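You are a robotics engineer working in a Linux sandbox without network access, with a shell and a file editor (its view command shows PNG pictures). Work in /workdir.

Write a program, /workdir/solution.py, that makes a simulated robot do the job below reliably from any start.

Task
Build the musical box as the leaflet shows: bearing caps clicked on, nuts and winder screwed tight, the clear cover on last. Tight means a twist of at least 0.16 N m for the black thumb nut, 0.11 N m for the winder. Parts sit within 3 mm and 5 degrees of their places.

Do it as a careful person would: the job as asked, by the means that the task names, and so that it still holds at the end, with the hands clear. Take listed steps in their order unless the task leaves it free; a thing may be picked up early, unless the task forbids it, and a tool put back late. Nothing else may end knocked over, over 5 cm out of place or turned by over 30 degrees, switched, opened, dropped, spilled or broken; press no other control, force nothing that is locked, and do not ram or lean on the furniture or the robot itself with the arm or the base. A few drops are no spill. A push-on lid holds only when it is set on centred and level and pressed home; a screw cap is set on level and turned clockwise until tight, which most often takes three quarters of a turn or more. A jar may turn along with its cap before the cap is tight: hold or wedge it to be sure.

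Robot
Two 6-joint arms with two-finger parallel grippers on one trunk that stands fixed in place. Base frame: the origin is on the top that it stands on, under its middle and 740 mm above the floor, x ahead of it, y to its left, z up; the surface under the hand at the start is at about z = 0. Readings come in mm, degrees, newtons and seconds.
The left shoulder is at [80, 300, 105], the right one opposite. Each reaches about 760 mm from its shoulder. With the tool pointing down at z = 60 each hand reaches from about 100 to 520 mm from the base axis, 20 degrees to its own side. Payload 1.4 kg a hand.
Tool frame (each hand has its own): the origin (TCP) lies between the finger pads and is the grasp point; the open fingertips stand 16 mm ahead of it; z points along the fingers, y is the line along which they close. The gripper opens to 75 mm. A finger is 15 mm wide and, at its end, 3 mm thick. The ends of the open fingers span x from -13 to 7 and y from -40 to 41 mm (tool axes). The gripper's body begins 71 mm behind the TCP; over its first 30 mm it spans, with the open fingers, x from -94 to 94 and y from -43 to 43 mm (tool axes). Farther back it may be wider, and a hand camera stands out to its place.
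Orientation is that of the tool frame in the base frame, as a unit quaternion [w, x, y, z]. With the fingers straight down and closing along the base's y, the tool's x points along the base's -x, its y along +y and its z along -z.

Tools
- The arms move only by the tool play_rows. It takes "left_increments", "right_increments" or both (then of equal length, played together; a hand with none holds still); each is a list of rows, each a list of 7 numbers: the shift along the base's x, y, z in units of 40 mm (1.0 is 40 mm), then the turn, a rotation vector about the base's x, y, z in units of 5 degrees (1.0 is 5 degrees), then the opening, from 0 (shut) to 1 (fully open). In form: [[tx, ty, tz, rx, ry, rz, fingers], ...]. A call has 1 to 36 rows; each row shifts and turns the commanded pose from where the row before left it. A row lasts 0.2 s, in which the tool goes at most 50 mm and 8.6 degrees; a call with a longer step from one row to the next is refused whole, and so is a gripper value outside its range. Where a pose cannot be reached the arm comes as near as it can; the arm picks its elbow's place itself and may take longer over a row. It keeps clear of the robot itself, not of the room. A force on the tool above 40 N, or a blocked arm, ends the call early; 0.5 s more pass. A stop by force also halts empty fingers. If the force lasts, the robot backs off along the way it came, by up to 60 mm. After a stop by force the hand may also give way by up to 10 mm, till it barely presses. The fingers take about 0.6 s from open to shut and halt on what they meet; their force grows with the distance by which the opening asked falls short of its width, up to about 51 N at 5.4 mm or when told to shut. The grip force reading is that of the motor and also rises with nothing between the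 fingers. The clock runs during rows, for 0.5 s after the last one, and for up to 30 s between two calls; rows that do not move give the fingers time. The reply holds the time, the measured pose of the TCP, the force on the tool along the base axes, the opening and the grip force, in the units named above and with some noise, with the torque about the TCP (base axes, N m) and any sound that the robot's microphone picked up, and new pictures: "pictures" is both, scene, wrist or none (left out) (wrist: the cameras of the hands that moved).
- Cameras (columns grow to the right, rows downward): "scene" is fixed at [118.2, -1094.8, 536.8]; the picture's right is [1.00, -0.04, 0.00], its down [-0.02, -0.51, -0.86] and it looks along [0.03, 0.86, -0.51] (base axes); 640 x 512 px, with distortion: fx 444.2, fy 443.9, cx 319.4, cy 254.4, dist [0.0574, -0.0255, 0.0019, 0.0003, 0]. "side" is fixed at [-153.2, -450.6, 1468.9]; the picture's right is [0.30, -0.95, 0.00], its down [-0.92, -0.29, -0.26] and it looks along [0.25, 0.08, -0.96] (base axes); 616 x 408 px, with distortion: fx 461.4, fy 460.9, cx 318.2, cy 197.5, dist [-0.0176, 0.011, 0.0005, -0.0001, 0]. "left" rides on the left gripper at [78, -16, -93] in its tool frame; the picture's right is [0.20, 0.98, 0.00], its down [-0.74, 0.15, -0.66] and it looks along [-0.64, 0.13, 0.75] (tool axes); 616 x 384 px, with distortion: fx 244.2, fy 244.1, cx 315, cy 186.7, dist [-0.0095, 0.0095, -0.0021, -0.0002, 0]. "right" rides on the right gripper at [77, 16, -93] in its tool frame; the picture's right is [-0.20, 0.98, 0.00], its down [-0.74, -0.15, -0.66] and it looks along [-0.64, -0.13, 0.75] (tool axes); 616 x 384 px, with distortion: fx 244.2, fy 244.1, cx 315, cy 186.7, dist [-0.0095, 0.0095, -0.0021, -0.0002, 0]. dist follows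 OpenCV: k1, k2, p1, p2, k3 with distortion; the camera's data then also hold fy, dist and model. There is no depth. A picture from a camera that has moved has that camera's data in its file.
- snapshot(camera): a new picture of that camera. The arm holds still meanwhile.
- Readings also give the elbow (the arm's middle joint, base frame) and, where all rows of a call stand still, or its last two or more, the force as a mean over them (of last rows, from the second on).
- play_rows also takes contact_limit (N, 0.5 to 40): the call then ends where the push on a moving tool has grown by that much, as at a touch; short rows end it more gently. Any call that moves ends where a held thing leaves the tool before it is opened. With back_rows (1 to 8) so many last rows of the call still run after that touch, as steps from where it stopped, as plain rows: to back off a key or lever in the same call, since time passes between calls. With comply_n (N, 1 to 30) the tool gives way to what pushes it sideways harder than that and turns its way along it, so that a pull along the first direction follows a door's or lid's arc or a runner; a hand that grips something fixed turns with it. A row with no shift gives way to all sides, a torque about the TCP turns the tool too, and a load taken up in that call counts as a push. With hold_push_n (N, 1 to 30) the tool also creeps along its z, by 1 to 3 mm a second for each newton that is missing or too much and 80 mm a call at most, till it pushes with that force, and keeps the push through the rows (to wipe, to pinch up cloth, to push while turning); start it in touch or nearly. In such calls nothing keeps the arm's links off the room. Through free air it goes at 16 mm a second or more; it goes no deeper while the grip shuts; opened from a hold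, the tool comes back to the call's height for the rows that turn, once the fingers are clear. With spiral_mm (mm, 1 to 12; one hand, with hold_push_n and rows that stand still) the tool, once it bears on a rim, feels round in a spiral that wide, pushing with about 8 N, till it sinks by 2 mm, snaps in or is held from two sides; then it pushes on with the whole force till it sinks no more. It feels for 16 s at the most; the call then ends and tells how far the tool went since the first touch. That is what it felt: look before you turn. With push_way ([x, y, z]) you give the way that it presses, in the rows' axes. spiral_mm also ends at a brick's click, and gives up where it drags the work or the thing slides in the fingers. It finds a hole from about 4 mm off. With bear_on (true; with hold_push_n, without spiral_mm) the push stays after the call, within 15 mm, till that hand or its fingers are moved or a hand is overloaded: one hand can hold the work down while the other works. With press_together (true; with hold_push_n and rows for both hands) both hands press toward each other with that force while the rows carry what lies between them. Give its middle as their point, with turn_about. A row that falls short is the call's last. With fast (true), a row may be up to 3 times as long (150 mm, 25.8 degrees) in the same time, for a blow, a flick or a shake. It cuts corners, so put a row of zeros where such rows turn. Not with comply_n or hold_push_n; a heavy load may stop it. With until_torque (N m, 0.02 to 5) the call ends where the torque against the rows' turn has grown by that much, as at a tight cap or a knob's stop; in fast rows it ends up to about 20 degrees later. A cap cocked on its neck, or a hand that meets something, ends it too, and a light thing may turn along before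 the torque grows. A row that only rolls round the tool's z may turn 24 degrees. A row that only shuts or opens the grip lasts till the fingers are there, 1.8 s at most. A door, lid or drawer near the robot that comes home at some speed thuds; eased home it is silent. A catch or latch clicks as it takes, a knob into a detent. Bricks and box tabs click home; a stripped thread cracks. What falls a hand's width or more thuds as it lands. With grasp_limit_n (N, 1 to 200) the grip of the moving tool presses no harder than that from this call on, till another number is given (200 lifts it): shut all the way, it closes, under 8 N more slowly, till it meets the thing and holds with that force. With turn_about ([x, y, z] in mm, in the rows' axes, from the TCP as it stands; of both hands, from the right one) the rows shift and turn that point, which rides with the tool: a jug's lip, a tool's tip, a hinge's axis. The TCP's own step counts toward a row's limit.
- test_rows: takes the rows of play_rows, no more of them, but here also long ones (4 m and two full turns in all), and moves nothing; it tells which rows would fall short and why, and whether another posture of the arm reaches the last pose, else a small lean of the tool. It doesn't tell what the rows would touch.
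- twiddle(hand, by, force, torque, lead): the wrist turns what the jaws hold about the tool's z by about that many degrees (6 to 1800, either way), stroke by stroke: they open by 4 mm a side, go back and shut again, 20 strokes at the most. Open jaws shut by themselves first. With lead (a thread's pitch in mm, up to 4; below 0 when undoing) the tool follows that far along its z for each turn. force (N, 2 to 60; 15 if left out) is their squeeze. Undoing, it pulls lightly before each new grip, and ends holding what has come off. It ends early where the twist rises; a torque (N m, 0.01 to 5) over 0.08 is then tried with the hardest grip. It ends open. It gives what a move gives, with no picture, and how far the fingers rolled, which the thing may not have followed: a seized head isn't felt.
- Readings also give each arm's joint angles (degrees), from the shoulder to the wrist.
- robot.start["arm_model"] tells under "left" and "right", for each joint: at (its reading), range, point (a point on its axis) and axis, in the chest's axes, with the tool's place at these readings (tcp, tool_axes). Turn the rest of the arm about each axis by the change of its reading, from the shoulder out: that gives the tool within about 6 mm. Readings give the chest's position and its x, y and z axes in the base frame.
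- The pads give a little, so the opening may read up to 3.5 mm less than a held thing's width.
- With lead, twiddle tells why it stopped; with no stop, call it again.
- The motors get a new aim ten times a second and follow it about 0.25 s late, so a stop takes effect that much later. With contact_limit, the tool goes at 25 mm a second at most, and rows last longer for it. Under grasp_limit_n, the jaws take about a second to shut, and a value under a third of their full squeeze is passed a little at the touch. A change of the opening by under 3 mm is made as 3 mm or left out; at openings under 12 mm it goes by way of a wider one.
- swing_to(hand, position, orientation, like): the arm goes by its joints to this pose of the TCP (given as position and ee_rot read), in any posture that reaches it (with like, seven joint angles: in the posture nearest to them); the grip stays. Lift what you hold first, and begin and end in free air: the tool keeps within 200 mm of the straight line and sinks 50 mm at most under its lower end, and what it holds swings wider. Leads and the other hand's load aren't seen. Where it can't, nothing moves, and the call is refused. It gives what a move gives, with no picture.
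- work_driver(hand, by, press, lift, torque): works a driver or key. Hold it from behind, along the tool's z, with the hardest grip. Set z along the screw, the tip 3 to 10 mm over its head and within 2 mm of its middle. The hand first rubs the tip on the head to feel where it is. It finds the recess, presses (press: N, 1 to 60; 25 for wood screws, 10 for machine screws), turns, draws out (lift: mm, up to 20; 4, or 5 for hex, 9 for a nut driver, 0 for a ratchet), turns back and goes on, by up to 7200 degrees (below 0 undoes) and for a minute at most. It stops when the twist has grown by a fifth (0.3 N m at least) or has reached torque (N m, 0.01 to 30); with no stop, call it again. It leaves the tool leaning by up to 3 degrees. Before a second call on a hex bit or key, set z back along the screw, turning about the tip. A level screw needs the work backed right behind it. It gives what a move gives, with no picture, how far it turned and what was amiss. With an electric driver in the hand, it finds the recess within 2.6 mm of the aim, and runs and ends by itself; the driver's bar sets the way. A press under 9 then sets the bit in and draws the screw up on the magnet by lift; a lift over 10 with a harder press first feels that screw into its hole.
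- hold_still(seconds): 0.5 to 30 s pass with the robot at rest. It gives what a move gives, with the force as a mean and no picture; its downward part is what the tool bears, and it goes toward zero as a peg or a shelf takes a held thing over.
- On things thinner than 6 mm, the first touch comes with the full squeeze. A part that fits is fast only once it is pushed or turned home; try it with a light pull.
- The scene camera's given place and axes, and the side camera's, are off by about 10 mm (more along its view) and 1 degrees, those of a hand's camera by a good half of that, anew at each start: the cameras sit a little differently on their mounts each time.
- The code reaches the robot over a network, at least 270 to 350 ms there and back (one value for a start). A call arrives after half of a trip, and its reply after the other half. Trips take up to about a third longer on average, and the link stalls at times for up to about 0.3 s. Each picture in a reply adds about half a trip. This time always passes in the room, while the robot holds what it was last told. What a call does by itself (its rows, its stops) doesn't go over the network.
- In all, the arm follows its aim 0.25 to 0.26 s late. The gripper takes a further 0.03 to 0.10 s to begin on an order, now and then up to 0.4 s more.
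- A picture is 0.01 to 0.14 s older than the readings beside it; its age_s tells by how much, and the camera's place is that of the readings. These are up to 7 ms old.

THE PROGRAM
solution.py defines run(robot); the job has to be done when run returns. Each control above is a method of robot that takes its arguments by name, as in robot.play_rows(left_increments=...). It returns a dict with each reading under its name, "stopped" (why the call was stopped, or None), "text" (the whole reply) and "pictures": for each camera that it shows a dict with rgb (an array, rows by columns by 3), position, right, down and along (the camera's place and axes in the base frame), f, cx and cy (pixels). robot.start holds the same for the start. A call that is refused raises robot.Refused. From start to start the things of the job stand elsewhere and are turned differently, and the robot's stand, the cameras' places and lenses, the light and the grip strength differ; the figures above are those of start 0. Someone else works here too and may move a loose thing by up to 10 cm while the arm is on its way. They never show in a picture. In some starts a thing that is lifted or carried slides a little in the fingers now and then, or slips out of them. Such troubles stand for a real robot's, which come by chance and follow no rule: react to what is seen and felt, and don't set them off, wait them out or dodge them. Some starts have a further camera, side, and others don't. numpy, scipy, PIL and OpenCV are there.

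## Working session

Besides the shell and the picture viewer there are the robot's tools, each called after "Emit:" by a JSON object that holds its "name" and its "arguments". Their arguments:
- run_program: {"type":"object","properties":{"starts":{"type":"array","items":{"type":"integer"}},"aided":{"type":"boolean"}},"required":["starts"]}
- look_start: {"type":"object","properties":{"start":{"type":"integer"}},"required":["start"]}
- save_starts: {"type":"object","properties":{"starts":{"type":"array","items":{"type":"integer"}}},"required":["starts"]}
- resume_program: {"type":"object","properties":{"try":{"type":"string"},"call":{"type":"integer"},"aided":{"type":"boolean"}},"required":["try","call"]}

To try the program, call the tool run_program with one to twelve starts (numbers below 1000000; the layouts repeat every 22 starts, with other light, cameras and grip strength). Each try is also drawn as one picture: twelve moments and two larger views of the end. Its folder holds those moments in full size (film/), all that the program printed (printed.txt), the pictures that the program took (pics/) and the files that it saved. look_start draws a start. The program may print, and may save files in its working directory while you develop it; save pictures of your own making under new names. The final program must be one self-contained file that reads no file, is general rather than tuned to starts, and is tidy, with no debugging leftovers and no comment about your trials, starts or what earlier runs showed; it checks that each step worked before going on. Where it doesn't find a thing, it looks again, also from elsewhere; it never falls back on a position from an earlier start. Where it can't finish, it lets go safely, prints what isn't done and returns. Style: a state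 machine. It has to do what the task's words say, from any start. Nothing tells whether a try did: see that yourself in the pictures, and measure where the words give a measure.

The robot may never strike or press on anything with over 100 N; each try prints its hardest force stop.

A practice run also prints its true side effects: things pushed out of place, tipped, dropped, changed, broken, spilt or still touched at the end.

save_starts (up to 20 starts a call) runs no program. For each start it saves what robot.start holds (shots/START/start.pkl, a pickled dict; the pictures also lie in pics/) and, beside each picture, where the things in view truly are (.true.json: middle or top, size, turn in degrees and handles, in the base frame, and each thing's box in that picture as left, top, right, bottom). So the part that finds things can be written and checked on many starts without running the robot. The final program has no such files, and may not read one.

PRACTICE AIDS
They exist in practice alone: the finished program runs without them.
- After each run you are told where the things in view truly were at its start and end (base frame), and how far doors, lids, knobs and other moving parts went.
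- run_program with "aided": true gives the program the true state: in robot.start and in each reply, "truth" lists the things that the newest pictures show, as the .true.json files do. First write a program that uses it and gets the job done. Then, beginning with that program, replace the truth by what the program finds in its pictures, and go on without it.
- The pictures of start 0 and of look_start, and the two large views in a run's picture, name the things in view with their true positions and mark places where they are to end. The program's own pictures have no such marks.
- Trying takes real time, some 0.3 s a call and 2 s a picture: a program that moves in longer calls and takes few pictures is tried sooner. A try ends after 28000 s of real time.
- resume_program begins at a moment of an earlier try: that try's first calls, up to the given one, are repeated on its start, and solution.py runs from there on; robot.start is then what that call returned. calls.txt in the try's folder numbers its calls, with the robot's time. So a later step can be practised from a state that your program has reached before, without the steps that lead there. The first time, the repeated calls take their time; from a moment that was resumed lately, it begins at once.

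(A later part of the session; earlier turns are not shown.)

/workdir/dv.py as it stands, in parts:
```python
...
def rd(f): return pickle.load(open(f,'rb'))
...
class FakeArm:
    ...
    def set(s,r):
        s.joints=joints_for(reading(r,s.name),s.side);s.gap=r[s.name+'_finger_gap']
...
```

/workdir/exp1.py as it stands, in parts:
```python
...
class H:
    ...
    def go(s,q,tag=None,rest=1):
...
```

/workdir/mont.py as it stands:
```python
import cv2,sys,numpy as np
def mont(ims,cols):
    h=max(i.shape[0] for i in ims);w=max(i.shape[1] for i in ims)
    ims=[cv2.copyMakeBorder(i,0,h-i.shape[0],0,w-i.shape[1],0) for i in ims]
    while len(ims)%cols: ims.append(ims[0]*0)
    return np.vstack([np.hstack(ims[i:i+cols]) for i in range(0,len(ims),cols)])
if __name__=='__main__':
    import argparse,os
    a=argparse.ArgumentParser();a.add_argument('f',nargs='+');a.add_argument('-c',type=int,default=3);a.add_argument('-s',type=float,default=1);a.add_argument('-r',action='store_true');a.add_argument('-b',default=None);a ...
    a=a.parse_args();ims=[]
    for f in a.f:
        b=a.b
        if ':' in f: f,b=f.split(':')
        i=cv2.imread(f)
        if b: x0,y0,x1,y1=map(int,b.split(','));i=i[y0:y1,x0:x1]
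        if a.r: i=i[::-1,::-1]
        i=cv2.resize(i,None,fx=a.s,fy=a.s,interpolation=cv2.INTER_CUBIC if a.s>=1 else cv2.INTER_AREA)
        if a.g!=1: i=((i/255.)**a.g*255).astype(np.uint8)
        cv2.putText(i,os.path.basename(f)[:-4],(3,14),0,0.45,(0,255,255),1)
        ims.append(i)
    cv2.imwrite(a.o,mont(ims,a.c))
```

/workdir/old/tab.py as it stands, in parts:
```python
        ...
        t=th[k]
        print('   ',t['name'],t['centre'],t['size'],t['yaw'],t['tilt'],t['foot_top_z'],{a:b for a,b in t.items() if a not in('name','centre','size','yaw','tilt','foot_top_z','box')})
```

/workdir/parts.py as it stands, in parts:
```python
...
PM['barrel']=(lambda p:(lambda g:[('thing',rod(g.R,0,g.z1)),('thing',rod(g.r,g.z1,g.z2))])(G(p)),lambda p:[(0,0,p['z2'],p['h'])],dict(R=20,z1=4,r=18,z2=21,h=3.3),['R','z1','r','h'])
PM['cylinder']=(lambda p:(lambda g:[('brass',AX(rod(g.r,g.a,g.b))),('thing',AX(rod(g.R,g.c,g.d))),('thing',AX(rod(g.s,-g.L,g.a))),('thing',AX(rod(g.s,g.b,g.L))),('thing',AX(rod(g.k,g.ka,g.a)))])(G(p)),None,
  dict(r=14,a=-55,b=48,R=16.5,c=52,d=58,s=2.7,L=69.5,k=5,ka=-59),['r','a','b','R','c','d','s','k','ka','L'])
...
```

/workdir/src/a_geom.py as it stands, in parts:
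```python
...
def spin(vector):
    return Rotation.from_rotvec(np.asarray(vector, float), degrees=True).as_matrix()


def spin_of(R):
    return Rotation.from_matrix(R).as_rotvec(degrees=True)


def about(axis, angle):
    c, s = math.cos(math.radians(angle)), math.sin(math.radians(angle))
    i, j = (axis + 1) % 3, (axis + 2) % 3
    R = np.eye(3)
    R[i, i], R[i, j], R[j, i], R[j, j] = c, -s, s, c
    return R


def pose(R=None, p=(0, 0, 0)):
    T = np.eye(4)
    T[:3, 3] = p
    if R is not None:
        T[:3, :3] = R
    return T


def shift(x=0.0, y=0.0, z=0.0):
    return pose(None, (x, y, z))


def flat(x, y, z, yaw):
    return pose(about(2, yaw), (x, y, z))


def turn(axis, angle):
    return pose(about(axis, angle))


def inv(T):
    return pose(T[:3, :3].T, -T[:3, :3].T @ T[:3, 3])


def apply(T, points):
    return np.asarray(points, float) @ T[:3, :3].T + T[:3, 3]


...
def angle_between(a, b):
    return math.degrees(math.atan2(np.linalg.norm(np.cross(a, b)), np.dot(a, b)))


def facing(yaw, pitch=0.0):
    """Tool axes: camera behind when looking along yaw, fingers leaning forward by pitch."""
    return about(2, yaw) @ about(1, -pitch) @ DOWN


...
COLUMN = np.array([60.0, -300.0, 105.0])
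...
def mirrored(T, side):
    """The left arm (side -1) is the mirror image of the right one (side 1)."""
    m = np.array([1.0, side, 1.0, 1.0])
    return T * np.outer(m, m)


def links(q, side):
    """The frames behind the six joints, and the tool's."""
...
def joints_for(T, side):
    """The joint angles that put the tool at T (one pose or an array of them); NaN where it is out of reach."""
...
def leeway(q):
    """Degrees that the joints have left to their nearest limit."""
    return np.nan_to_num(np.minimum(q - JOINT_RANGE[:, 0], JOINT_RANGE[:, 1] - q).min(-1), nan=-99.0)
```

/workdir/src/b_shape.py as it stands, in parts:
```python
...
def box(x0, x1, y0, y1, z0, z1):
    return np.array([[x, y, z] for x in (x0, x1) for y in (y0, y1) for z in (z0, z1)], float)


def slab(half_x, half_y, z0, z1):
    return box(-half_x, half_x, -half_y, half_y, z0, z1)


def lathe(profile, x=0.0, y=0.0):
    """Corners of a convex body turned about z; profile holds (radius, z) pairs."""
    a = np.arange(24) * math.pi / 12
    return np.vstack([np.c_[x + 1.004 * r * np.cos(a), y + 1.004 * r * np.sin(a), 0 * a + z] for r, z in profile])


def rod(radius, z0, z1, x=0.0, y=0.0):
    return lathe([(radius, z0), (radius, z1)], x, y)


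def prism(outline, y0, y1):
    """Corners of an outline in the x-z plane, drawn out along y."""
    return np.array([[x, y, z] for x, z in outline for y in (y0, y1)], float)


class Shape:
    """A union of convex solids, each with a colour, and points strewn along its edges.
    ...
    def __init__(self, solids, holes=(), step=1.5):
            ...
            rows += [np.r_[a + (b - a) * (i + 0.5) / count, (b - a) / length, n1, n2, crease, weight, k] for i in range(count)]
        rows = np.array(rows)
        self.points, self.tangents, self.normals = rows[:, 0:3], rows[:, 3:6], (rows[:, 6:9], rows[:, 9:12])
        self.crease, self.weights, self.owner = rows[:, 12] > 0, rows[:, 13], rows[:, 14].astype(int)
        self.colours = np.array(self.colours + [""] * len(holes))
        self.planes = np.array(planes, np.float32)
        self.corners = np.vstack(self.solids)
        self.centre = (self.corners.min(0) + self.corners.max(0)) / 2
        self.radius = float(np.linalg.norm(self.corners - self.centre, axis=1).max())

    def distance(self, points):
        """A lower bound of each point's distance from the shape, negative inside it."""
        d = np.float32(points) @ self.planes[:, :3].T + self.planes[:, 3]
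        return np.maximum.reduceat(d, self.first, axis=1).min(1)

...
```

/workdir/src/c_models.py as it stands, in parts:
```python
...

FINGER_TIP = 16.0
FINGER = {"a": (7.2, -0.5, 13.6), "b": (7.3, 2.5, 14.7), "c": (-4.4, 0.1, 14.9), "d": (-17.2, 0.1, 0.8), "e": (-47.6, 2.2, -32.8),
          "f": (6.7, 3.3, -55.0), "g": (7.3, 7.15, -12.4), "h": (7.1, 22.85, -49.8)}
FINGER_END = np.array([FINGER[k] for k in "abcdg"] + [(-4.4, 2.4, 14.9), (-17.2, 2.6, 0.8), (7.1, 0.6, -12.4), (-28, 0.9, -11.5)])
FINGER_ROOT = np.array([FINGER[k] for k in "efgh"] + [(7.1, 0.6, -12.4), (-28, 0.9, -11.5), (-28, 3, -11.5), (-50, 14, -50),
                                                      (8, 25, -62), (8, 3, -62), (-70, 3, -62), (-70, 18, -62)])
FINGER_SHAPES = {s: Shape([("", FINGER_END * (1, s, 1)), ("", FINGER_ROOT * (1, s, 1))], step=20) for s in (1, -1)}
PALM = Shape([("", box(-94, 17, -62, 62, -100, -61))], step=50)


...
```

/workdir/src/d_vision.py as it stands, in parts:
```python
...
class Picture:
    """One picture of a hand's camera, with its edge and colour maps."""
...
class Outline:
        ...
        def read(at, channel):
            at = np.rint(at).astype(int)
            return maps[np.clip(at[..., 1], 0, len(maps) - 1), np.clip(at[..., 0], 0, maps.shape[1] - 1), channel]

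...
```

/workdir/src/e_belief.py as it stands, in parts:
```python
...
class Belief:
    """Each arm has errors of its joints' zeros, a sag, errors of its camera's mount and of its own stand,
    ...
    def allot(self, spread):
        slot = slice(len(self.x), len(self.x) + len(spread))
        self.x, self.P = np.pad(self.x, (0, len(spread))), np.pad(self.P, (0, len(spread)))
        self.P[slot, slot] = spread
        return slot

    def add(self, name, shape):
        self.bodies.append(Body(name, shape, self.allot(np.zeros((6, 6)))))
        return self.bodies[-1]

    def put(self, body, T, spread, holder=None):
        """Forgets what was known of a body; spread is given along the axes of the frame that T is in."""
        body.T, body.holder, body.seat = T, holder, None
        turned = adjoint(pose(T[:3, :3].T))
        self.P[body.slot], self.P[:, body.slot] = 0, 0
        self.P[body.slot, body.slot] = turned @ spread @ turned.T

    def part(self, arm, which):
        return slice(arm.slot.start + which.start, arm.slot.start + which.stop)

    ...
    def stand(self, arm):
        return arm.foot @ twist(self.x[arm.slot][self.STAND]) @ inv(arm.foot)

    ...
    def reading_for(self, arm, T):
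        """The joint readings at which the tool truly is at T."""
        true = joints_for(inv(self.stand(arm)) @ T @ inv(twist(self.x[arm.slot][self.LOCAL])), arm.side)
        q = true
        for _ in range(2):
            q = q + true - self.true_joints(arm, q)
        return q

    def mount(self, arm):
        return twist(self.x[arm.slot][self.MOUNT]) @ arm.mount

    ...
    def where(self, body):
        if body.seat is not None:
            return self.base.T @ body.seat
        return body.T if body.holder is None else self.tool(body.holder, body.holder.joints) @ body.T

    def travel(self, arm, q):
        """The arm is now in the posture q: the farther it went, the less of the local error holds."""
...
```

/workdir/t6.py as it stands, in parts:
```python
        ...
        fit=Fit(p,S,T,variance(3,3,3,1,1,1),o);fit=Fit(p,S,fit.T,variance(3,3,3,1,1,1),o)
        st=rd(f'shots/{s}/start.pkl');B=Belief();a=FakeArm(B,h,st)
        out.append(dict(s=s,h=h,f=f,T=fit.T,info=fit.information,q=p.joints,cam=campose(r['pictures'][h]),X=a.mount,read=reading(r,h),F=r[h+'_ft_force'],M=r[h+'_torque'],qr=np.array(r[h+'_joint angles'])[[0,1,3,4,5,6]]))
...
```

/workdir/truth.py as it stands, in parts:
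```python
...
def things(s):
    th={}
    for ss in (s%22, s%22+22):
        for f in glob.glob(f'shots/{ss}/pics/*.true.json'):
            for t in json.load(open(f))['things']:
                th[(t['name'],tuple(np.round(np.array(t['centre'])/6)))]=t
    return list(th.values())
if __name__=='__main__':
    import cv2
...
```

```bash
cd /workdir && python3 - <<'E'
s=open('src/b_shape.py').read()
s=s.replace('''        self.radius = float(np.linalg.norm(self.corners - self.centre, axis=1).max())
''','''        self.radius = float(np.linalg.norm(self.corners - self.centre, axis=1).max())
        probes = np.vstack([self.corners, self.points])
        self.probes = probes[np.unique(np.round(probes / 2.5), axis=0, return_index=True)[1]]
''')
open('src/b_shape.py','w').write(s)
s=open('src/c_models.py').read()
s=s.replace('''FINGER_SHAPES = {s: Shape([("", FINGER_END * (1, s, 1)), ("", FINGER_ROOT * (1, s, 1))], step=20) for s in (1, -1)}
PALM = Shape([("", box(-94, 17, -62, 62, -100, -61))], step=50)
''','''FINGER_SHAPES = {s: Shape([("", FINGER_END * (1, s, 1)), ("", FINGER_ROOT * (1, s, 1))], step=5) for s in (1, -1)}
PALM = Shape([("", np.vstack([box(-94, -60, -45, 45, -100, -47), box(-60, 17, -62, 62, -100, -61)]))], step=8)
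CAMERA = Shape([("", prism([(17, -75), (17, -125), (76, -125), (107, -96), (93, -79)], -40, 40))], step=8)
PAD = np.array([1.0, 0.0, 10.0])
''')
s=s.replace('FINGER_TIP = 16.0\n','')
s+='''

# ---------------------------------------------------------------- the kit

def pin(radius, z0, z1, place, point):
    return "", lathe([(radius, z0), (radius, z1 - 1.5 * point), (radius - point, z1)], *place)


def axle(radius, x0, x1):
    return rod(radius, x0, x1)[:, [2, 0, 1]]


PLATE_TOP, BLOCK_TOP, STUD_TOP, ARBOR_TOP, POST_TOP, SLOT = 33.9, 52.3, 73.0, 65.1, 64.0, 55.3
STUDS, POSTS = [(-36.25, 27.12), (-36.25, -37.27)], [(22.2, 61.93), (22.2, -68.09)]
ARBOR, BRAKE_PIN, WHEEL_PIN = (-24.25, 90.5), (-22.16, -92.75), (21.26, -92.8)

BASE = Shape([("walnut", slab(75, 130, 2.4, 21.6)),
              ("brass", np.vstack([slab(61.5, 117, 21.6, 29.5), slab(58.5, 114, 21.6, PLATE_TOP)])),
              ("", box(-48.4, -22.3, -55.2, 45.1, PLATE_TOP, BLOCK_TOP)),
              *[pin(2.5, BLOCK_TOP, STUD_TOP, stud, 1.2) for stud in STUDS], pin(3, PLATE_TOP, ARBOR_TOP, ARBOR, 1.2),
              ("", rod(5.1, PLATE_TOP, 35.9, *BRAKE_PIN)), pin(1.5, 35.9, 63.4, BRAKE_PIN, 0.8), pin(1.5, PLATE_TOP, 55.2, WHEEL_PIN, 0.8),
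              *[("", box(x - 8.6, x + 8.6, y - 4, y + 4, PLATE_TOP, SLOT)) for x, y in POSTS],
              *[("", prism([(x + s * u, z) for u, z in ((3.5, SLOT), (8.6, SLOT), (8.6, POST_TOP), (6.85, POST_TOP), (3.5, 60.4))], y - 4, y + 4))
                for x, y in POSTS for s in (1, -1)]])
CYLINDER = Shape([("brass", axle(13.9, -53.9, 49.4)), ("thing", axle(17.1, 52.6, 58.7)), ("thing", axle(4.2, -60, -53.9)),
                  ("thing", axle(2.55, -69.8, -60)), ("thing", axle(2.55, 49.4, 69.8))])
CAP = Shape([("thing", slab(13.5, 5, 12.1, 17.7)), ("thing", box(9.4, 13.5, -5, 5, 0, 12.1)), ("thing", box(-13.5, -9.4, -5, 5, 0, 12.1)),
             ("thing", rod(2.85, 17.7, 21.2))], step=1)
COMB = Shape([("thing", box(-26.8, -3.2, -50, 50, 0, 6)), ("thing", box(-3.2, 27.5, -49.5, 49.5, 0, 6))], [(-14.75, y, 6, 3.1) for y in (32.1, -32.1)])
BAR = Shape([("copper", slab(8.7, 46, 0, 4))], [(0, y, 4, 3.15) for y in (32.1, -32.1)])
NUT = Shape([("thing", rod(6, 0, 4.8)), ("thing", rod(11.5, 4.8, 13))], [(0, 0, 13, 2.45)], step=1)
BARREL = Shape([("thing", rod(20.45, 0, 4.2)), ("blue", rod(18.05, 4.2, 21))], [(0, 0, 21, 3.2)])
WING = [(0, 15), (7.8, 15), (15.3, 18.9), (15.8, 25.1), (13, 28.8), (9, 28.7), (0, 25.9)]
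WINDER = Shape([("thing", rod(5.8, 0, 15))] + [("thing", prism([(s * x, z) for x, z in WING], -1.5, 1.5)) for s in (1, -1)], step=1)
BRAKE = Shape([("brass", rod(7.5, 0, 2.7)), ("brass", rod(4.5, 2.7, 24)), ("red", slab(15.8, 1.15, 11.3, 23.8))], [(0, 0, 24, 1.6)], step=1)
WHEEL = Shape([("thing", rod(15.7, 0, 3.45)), ("thing", rod(5.8, 3.45, 18))], [(0, 0, 18, 2.0)], step=1)
COVER = Shape([("", slab(65, 120, 0, 80)), ("", rod(6, 80, 88)), ("", rod(11, 88, 99))], step=3)


def pinch(yaw, pitch, floor, x=0.0, y=0.0):
    """The tool with its pads over (x, y) and the lowest corner of its fingers at the height floor."""
    R = facing(yaw, pitch)
    return pose(R, (x - R[0] @ PAD, y - R[1] @ PAD, floor - (FINGER_END @ R[2]).min()))


class Grip:
    """A way to hold a part: the tool in the part's frame; fitting tells if the part may be set in its place like this."""

    def __init__(self, tool, width, cost=0.0, fitting=True):
        self.tool, self.width, self.cost, self.fitting = tool, width, cost, fitting


class Kind:
    """A kind of part. twins are the turns that leave it looking the same, rests the ways in which it lies on the table,
    each with the leans about its x at which it may be let go."""

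    def __init__(self, shape, twins, rests, grips):
        self.shape, self.twins, self.rests, self.grips = shape, np.array(twins), rests, grips


def upright_grips(width, floor, yaws, pitches, fitting, place=(0, 0)):
    return [Grip(pinch(yaw, pitch, floor, *place), width, abs(pitch) / 15, abs(pitch) <= fitting) for yaw in yaws for pitch in pitches]


def lying_grips(rest, width, y, pitches, fitting=()):
    """Grips across the part's x while it lies; pitches holds (yaw, pitch) pairs."""
    return [Grip(inv(rest) @ pinch(yaw, pitch, 1.5, 0, y), width, abs(pitch) / 20, (yaw, pitch) in fitting) for yaw, pitch in pitches]


ROUND, HALF = [turn(2, a) for a in range(0, 360, 15)], [turn(2, 0), turn(2, 180)]
STANDING, LEANS = [(np.eye(4), [0])], (0, 10, 20, 30)
CAP_LYING = shift(z=5) @ turn(0, 90) @ shift(z=-10.5)
WINDER_LYING = shift(z=5.8) @ turn(0, 106) @ shift(z=-14.5)
PLAIN = [(yaw, pitch) for yaw in (90, -90) for pitch in (0, 15, 28)]
KINDS = {
    "cylinder": Kind(CYLINDER, [turn(0, a) for a in range(0, 360, 10)], [(shift(z=15.2) @ turn(1, -1.7), [0])],
                     upright_grips(28, -10, (0, 180), (0, 10, 20), 20)),
    "cap": Kind(CAP, HALF, [(np.eye(4), [0, -8, 8, -16, 16]), (CAP_LYING, [0])],
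                upright_grips(27, 7, (90,), (0,), 0, (0, 2.5)) + upright_grips(27, 5, (90,), (15, 28), 0)
                + lying_grips(CAP_LYING, 27, 1, PLAIN + [(90, 44), (-90, -28)])),
    "comb": Kind(COMB, [np.eye(4)], STANDING, upright_grips(54.3, 0.3, (90, -90), (0, 8), 8, (0.35, 0))),
    "bar": Kind(BAR, HALF, STANDING, upright_grips(17.4, 0.3, (90,), (0, 8), 8)),
    "nut": Kind(NUT, ROUND, STANDING, upright_grips(23, 3, (0,), LEANS, 0)),
    "barrel": Kind(BARREL, ROUND, STANDING, upright_grips(36, 7, (0,), LEANS, 10)),
    "winder": Kind(WINDER, HALF, [(WINDER_LYING, [0])], lying_grips(WINDER_LYING, 11.6, 7, PLAIN + [(90, 44)], [(90, 44)])),
    "brake": Kind(BRAKE, HALF, STANDING, upright_grips(9, 9, (0,), LEANS, 10)),
    "wheel": Kind(WHEEL, ROUND, STANDING, upright_grips(11.6, 5.5, (0,), LEANS, 10)),
    "cover": Kind(COVER, HALF, STANDING, upright_grips(22, 85, range(0, 180, 15), LEANS, 30)),
}
'''
open('src/c_models.py','w').write(s)
E
cat > src/f_arm.py <<'E'


# ---------------------------------------------------------------- the arms

FULL_GAP, ROW_MM, ROW_DEGREES, MOST_ROWS = 75.0, 45.0, 8.0, 36


def rows_needed(a, b, mm=ROW_MM):
    return max(np.linalg.norm(b[:3, 3] - a[:3, 3]) / mm, np.linalg.norm(spin_of(b[:3, :3] @ a[:3, :3].T)) / ROW_DEGREES)


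def between(a, b, share):
    return pose(spin(share * spin_of(b[:3, :3] @ a[:3, :3].T)) @ a[:3, :3], a[:3, 3] + share * (b[:3, 3] - a[:3, 3]))


def raised(T, height):
    return shift(z=height) @ T


class Arm:
    """One arm. Poses given to it are true ones; the belief turns them into readings."""

    def __init__(self, name, robot, belief):
        self.name, self.robot, self.belief = name, robot, belief
        self.side = 1 if name == "right" else -1
        self.slot, self.foot = belief.allot(belief.ARM_SPREAD), mirrored(shift(*COLUMN[:2]), self.side)
        self.load, self.opening, self.believed_at = None, FULL_GAP, np.zeros(6)
        self.note(robot.start)
        camera = robot.start["pictures"][name]
        u, _, vt = np.linalg.svd(np.array([camera["right"], camera["down"], camera["along"]], float).T)
        self.mount = inv(self.reading) @ pose(u @ vt, camera["position"])

    def note(self, reply):
        w, x, y, z = reply[self.name + "_ee_rot"]
        self.reading = pose(Rotation.from_quat([x, y, z, w]).as_matrix(), reply[self.name + "_position"])
        self.joints = joints_for(self.reading, self.side)
        if np.isnan(self.joints).any():
            self.joints = np.array(reply[self.name + "_joint angles"])[[0, 1, 3, 4, 5, 6]]
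        self.gap, self.reply = reply[self.name + "_finger_gap"], reply
        self.belief.travel(self, self.joints)

    @property
    def tool(self):
        return self.belief.tool(self, self.joints)

    def reading_at(self, q):
        return links(q, self.side)[-1]

    def play(self, readings=(), rest=1, look=False, **options):
        """Goes through the readings, a row each, and stays for some rows. Returns why it was stopped, if it was."""
        way = [self.reading, *readings]
        rows = [[*(b[:3, 3] - a[:3, 3]) / 40, *spin_of(b[:3, :3] @ a[:3, :3].T) / 5] for a, b in zip(way, way[1:])] + [[0] * 6] * rest
        rows = [[*map(float, row), self.opening / FULL_GAP] for row in rows]
        while rows:
            count = math.ceil(len(rows) / math.ceil(len(rows) / MOST_ROWS))
            if look and count == len(rows):
                options["pictures"] = "wrist"
            self.note(self.robot.play_rows(**{self.name + "_increments": rows[:count]}, **options))
            rows = rows[count:]
            if self.reply["stopped"]:
                return self.reply["stopped"]
        return None

    def follow(self, postures, **options):
        """Goes from posture to posture, by the joints."""
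        corners = [self.joints, *postures]
        fine = np.vstack([np.linspace(a, b, 20, endpoint=False) for a, b in zip(corners, corners[1:])] + corners[-1:])
        poses = [self.reading_at(q) for q in fine]
        gone = np.cumsum([0] + [rows_needed(a, b) for a, b in zip(poses, poses[1:])])
        marks = np.linspace(0, gone[-1], math.ceil(gone[-1] + 1e-6) + 1)[1:]
        return self.play([self.reading_at([np.interp(mark, gone, joint) for joint in fine.T]) for mark in marks], **options)

    def line(self, T, step=ROW_MM):
        """Readings on the straight way to T."""
        end = self.reading_at(self.belief.reading_for(self, T))
        if np.isnan(end).any():
            raise Setback("the arm does not reach there")
        count = math.ceil(rows_needed(self.reading, end, step) + 1e-6)
        return [between(self.reading, end, (i + 1) / count) for i in range(count)]

    def glide(self, T, step=ROW_MM, **options):
        return self.play(self.line(T, step), **options)

    def grip(self, opening, **options):
        self.opening = float(np.clip(opening, 0, FULL_GAP))
        return self.play(**options)

    def picture(self):
        """The picture that came with the last reply, or else a new one."""
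        if self.name not in (self.reply.get("pictures") or {}):
            self.play(look=True)
        return Picture(self.reply["pictures"][self.name], self)
E
cat > src/g_plan.py <<'E'


# ---------------------------------------------------------------- keeping clear of things

class Setback(Exception):
    """A step did not go as planned."""


GRIPPER_CORNERS = np.vstack([FINGER_END, FINGER_ROOT, PALM.corners, CAMERA.corners])
POLE = Shape([("", rod(50, 0, 40)), ("", box(-200, 30, -30, 30, 0, 700))], step=10)
PILLAR = Shape([("", rod(48, 0, 150)), ("", slab(40, 105, 0, 20))], step=10)


def balls(q, side):
    """Centres and radii of balls that fill the wrist and the forearm."""
    frames = links(q, side)
    elbow, bend, wrist = frames[2][:3, 3], frames[3][:3, 3], frames[4][:3, 3]
    centres = [apply(frames[6], (-44, 0, -115)), wrist, *apply(frames[4], [(-55, 0, 0), (55, 0, 0)]), (wrist + bend) / 2,
               *np.linspace(bend, elbow, 6)]
    return np.array(centres), np.array([48, 42, 36, 36, 40] + [45] * 6)


def separation(shape, T, other, place):
    """About how far two placed shapes are apart, up to 30 mm; negative if they overlap."""
    least = 30.0
    if np.linalg.norm(apply(T, shape.centre) - apply(place, other.centre)) < shape.radius + other.radius + least:
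        for a, b, relative in ((shape, other, inv(place) @ T), (other, shape, inv(T) @ place)):
            points = apply(relative, a.probes)
            points = points[((points > b.corners.min(0) - least) & (points < b.corners.max(0) + least)).all(1)]
            if len(points):
                least = min(least, float(b.distance(points).min()))
    return least


class Room:
    """What the arms have to keep clear of, and ways around it."""

    def __init__(self, belief, arms):
        self.belief, self.arms = belief, arms
        self.fixtures = [(POLE, np.eye(4))] + [(PILLAR, arm.foot) for arm in arms]

    def obstacles(self, but=None):
        return self.fixtures + [(body.shape, self.belief.where(body)) for body in self.belief.bodies
                                if body.T is not None and body.holder is None and body is not but]

    def clearance(self, arm, T, q, gap, obstacles, load=None):
        """The room that is left round the hand at T, and round its load (a shape and its pose in the tool's frame)."""
        solids = [(FINGER_SHAPES[s], T @ shift(y=s * gap / 2), 0) for s in (1, -1)] + [(PALM, T, 3), (CAMERA, T, 3)]
        if load is not None:
            solids.append((load[0], T @ load[1], 0))
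        centres, radii = balls(q, arm.side)
        other = self.arms[self.arms[0] is arm]
        far_centres, far_radii = balls(other.joints, other.side)
        far_centres, far_radii = np.vstack([far_centres, apply(other.tool, [(40, 0, -80), (-20, 0, -40)])]), np.r_[far_radii, 70, 70]
        near_centres, near_radii = np.vstack([centres, apply(T, [(40, 0, -80), (-20, 0, -40)])]), np.r_[radii, 70, 70]
        least = (np.linalg.norm(near_centres[:, None] - far_centres, axis=2) - near_radii[:, None] - far_radii).min()
        least = min(least, (centres[:, 2] - radii).min() - 5)
        for shape, place in obstacles:
            least = min(least, (shape.distance(apply(inv(place), centres)) - radii).min() - 5,
                        *[separation(solid, at, shape, place) - margin for solid, at, margin in solids])
        return least

    def way(self, arm, goal):
        """Postures that lead to the goal (joint readings) in free air."""
        obstacles = self.obstacles()
        load = None if arm.load is None else (arm.load.shape, arm.load.T)
        gap = arm.gap if load else max(arm.gap, arm.opening)

        def room_at(q):
            T = self.belief.tool(arm, q)
            lowest = min(apply(T, GRIPPER_CORNERS)[:, 2].min(), apply(T @ load[1], load[0].corners)[:, 2].min() if load else 99)
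            return min(lowest, self.clearance(arm, T, q, gap, obstacles, load))

        def detours(q):
            reach = max(200.0, np.linalg.norm(arm.reading_at(q)[:2, 3] - arm.foot[:2, 3]))
            up = [q - (0, math.degrees(height / reach), 0, 0, 0, 0) for height in (40, 100)]
            tucked = np.r_[q[0], TUCKED[1:5], q[5]]
            return [[], up[:1], up[1:], [tucked], [up[0], tucked]]

        def length(corners):
            return sum(np.abs((b - a) * (1, 1, 1, 0.6, 0.6, 0.3)).max() + 3 for a, b in zip(corners, corners[1:]))

        def tightest(a, b):
            key = (*a, *b)
            if key not in legs:
                legs[key] = 99.0
                for q in np.linspace(a, b, 2 + int(length([a, b]) / 2.5)):
                    near_end = min(length([q, arm.joints]), length([q, goal])) - 3
                    legs[key] = min(legs[key], room_at(q) - min(18.0, ends - 1 + near_end))
                    if legs[key] < -10:
                        break
            return legs[key]

        legs, ends = {}, min(room_at(arm.joints), room_at(goal))
        ways = sorted(([arm.joints, *out, *back[::-1], goal] for out in detours(arm.joints) for back in detours(goal)), key=length)
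        rated = []
        for corners in ways:
            rated.append(min(tightest(a, b) for a, b in zip(corners, corners[1:])))
            if rated[-1] >= 0:
                break
        if max(rated) < -10:
            raise Setback("no free way for the arm")
        return ways[int(np.argmax(rated))][1:]


def polar(azimuth, reach, height, pitch=4.0):
    """The posture with the tool that far from the arm's column; azimuths count towards the other arm."""
    return joints_for(pose(facing(azimuth, pitch), (*(COLUMN[:2] + reach * about(2, azimuth)[:2, 0]), height)), 1)


TUCKED, PARKED = polar(0, 210, 175), polar(-30, 200, 170)


# ---------------------------------------------------------------- routes: which hand takes a part how, and where it sets it down

LEG_COST, FINGER_ROOM, HOVER = 12.0, 7.0, 30.0


class Route:
    """The cheapest chain of picks and puts that takes a part to its seat, by way of free spots on the table if need be.

    A hand may fail to reach both ends, or to turn the part as far as it has to be turned."""

    def __init__(self, room, body, kind, seat, drop, spots, holder=None, grip=None):
        self.room, self.body, self.kind = room, body, kind
        self.grips = kind.grips + ([grip] if holder else [])
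        self.obstacles = room.obstacles(body)
        self.holder = holder
        self.stations = [(raised(seat, drop), seat)] + [(body.T, body.T)]
        if not self.solve(direct=True):
            yaws = [0] if len(kind.twins) > 12 and kind.twins[1][2, 2] == 1 else range(0, 360, 20)
            self.stations += [(flat(*spot, 0, yaw) @ leaning(kind.shape, rest, lean), flat(*spot, 0, yaw) @ rest)
                              for spot in spots for rest, leans in kind.rests for lean in leans for yaw in yaws]
            if not self.solve(direct=False):
                raise Setback("no hand can take it there")

    def efforts(self, poses):
        """What it costs each arm to hold the part at each pose with each grip, in each of the part's twin turns."""
        grips = np.array([grip.tool for grip in self.grips])
        tools = np.array(poses)[:, None, None] @ (self.kind.twins[None] @ grips[:, None])
        costs = np.full((2, *tools.shape[:3]), np.inf)
        usable = tools[..., 2, 2] < -0.4
        usable[usable] = (tools[usable][:, 2] @ SILHOUETTE.T).min(1) > 0
        for a, arm in enumerate(self.room.arms):
            T = tools[usable]
            free = np.minimum(leeway(self.room.belief.rough_readings(arm, T)), leeway(self.room.belief.rough_readings(arm, raised(T, HOVER))) + 2)
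            costs[a][usable] = np.where(free > 5, 30 / np.maximum(free, 1) + 6 * (1 + T[:, 2, 2]), np.inf)
        return tools, costs

    def solve(self, direct):
        (put_tools, put), (take_tools, take) = (self.efforts(poses) for poses in zip(*self.stations))
        take += np.array([grip.cost for grip in self.grips])[:, None] + LEG_COST
        put[:, 0, [not grip.fitting for grip in self.grips]] = np.inf
        put[:, 1] = np.inf
        put += np.array([angle_between(a[2, :3], b[2, :3]) / 5 for a, b in self.stations])[:, None, None]
        take[:, :, len(self.kind.grips):] = np.inf
        checked = set()

        def confirm(costs, tools, a, m, g):
            """Strikes out the twin turns that would hit something. Tells if the cheapest one stands."""
            arm, first = self.room.arms[a], True
            while costs[a, m, g].min() < np.inf and (id(costs), a, m, g) not in checked:
                s = int(np.argmin(costs[a, m, g]))
                T, gap = tools[m, g, s], self.grips[g].width + 2 * (FINGER_ROOM if costs is take else 3)
                if self.room.clearance(arm, T, self.room.belief.rough_readings(arm, T), min(gap, FULL_GAP), self.obstacles) > (0.3 if m == 0 else 1.5):
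                    checked.add((id(costs), a, m, g))
                else:
                    costs[a, m, g, s], first = np.inf, False
            return first

        for _ in range(400):
            takes, puts = take.min(3), put.min(3)
            to_go = np.r_[0, np.full(len(self.stations) - 1, np.inf)]
            for _ in range(4):
                holding = (puts + to_go[:, None]).min(1)
                to_go[1:] = (takes + holding[:, None]).min((0, 2))[1:]
            hold = (self.room.arms.index(self.holder), len(self.grips) - 1) if self.holder else None
            total = holding[hold] + LEG_COST if hold else to_go[1]
            if total > (2 * LEG_COST if direct else 1e6):
                return False
            m, sound, self.legs = 1, True, []
            while m and sound and len(self.legs) < 5:
                a, g = hold or np.unravel_index(np.argmin(takes[:, m] + holding), holding.shape)
                end = int(np.argmin(puts[a, :, g] + to_go))
                sound = (bool(hold) or confirm(take, take_tools, a, m, g)) and confirm(put, put_tools, a, end, g)
                self.legs.append(Leg(self.room.arms[a], self.grips[g], self.kind.twins[np.argmin(take[a, m, g])], end == 0,
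                                     *(T @ self.kind.twins[np.argmin(put[a, end, g])] for T in self.stations[end])))
                m, hold = end, None
            if sound:
                return True
        return False


class Leg:
    """One pick and put: the part, turned by twin, is taken with the grip, let go at release and comes to lie at rest."""

    def __init__(self, arm, grip, twin, last, release, rest):
        self.arm, self.grip, self.twin, self.last, self.release, self.rest = arm, grip, twin, last, release, rest


def leaning(shape, rest, lean):
    T = turn(0, lean) @ rest
    return raised(T, -apply(T, shape.corners)[:, 2].min()) if lean else rest


SILHOUETTE = np.unique(np.c_[GRIPPER_CORNERS, np.ones(len(GRIPPER_CORNERS))], axis=0)
E
python3 - <<'E'
s=open('/workdir/src/e_belief.py').read()
s=s.replace('''    def mount(self, arm):''','''    def rough_readings(self, arm, T):
        """The same for an array of poses, to half a degree."""
        return joints_for(inv(self.stand(arm)) @ T, arm.side) - self.x[arm.slot][:6]

    def mount(self, arm):''')
open('/workdir/src/e_belief.py','w').write(s)
E
cat > tplan.py <<'E'
exec(open('dv.py').read())
from truth import things
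NAMES={'pinned cylinder':'cylinder','steel comb':'comb','copper clamp bar':'bar','spring barrel':'barrel','governor wheel':'wheel','air brake':'brake','clear cover':'cover','bearing cap':'cap','black thumb nut':'nut','winder':'winder'}
def true_pose(t):
    k=NAMES[t['name']];x,y,z=t['centre'];yaw=t['yaw'];f=t['foot_top_z'][0]
    if k=='cap': return flat(x,y,0,yaw+90)@CAP_LYING
    if k=='winder': return flat(x,y,0,yaw)@WINDER_LYING
    if k=='cylinder': return flat(x,y,z,yaw)
    if k in('comb','bar','cover'): return flat(x,y,f,yaw+90)
    return flat(x,y,0,yaw)
SEATS={'cylinder':[(flat(22.2,-3.07,57.9,90),0)],'cap':[(shift(*p,51.9),3) for p in POSTS],'comb':[(shift(-21.5,-5.07,52.3),16)],'bar':[(shift(-36.25,-5.07,58.3),1.5)],'nut':[(shift(*p,62.3),0) for p in STUDS],
 'barrel':[(shift(*ARBOR,33.9),0)],'winder':[(shift(*ARBOR,55),6)],'brake':[(flat(*BRAKE_PIN,35.9,90),0)],'wheel':[(shift(*WHEEL_PIN,33.9),0)],'cover':[(shift(z=21.6),0)]}
class Rb: pass
if __name__=='__main__':
  for s in map(int,sys.argv[1:]):
    rb=Rb();rb.start=rd(f'shots/{s}/start.pkl');B=Belief();arms=[Arm(h,rb,B) for h in('right','left')]
    for a in arms: a.joints=PARKED
    room=Room(B,arms);th=things(s);bodies=[]
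    for t in th:
        if t['name']=='musical box base' and B.base is None: B.base=B.add('base',BASE);B.put(B.base,flat(*t['centre'][:2],0,0),np.zeros((6,6)))
        if t['name'] in NAMES:
            k=NAMES[t['name']];T=true_pose(t)
            if any(b.name==k and np.linalg.norm(b.T[:3,3]-T[:3,3])<12 for b in bodies): continue
            b=B.add(k,KINDS[k].shape);B.put(b,T,np.zeros((6,6)));bodies.append(b)
    if B.base is None: print(s,'no base');continue
    out=[];t0=time.time()
    for k in KINDS:
        for b,(seat,drop) in zip([b for b in bodies if b.name==k],SEATS[k]):
            obs=room.obstacles(b);g=np.array([(x,y,5) for x in range(100,460,20) for y in range(-480,200,20)],float)
            d=np.min([sh.distance(apply(inv(T),g)) for sh,T in obs],0);spots=[]
            d=d-b.shape.radius
            for _ in range(14):
                i=np.argmax(np.minimum(d,60)-0.03*np.linalg.norm(g[:,:2]-(200,-80),axis=1))
                if d[i]<15: break
                spots.append(g[i,:2]);d[np.linalg.norm(g-g[i],axis=1)<70]=-1
            t=time.time()
            try:
                r=Route(room,b,KINDS[k],B.base.T@seat,drop,spots)
                out.append(k+':'+''.join(l.arm.name[0].upper()+str(KINDS[k].grips.index(l.grip)) for l in r.legs)+('(%.0fs)'%(time.time()-t) if time.time()-t>2 else ''))
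            except Setback as e: out.append(k+':FAIL(%d,%.0fs)'%(len(spots),time.time()-t))
            b.seat=seat
    print(s,B.base.T[:2,3],' '.join(out),flush=True)
E
python3 tplan.py 0 1 2 3 14
```

```text
0 no base
1 [275. 140.] cylinder:R3L3 cap:R6R10L0 cap:R4R10L0 comb:L3 bar:R0L0 nut:R0L0 nut:R0 barrel:FAIL(14,0s) winder:L6 brake:R2L0 wheel:R0 cover:L42
2 no base
3 [275. 140.] cylinder:L0L3 cap:R3R10L0 cap:R3R10L0 comb:R0L2 bar:R1L0 nut:R0L0 nut:R0 barrel:L1 winder:R5L6 brake:R1 wheel:R1 cover:L42
14 no base
```

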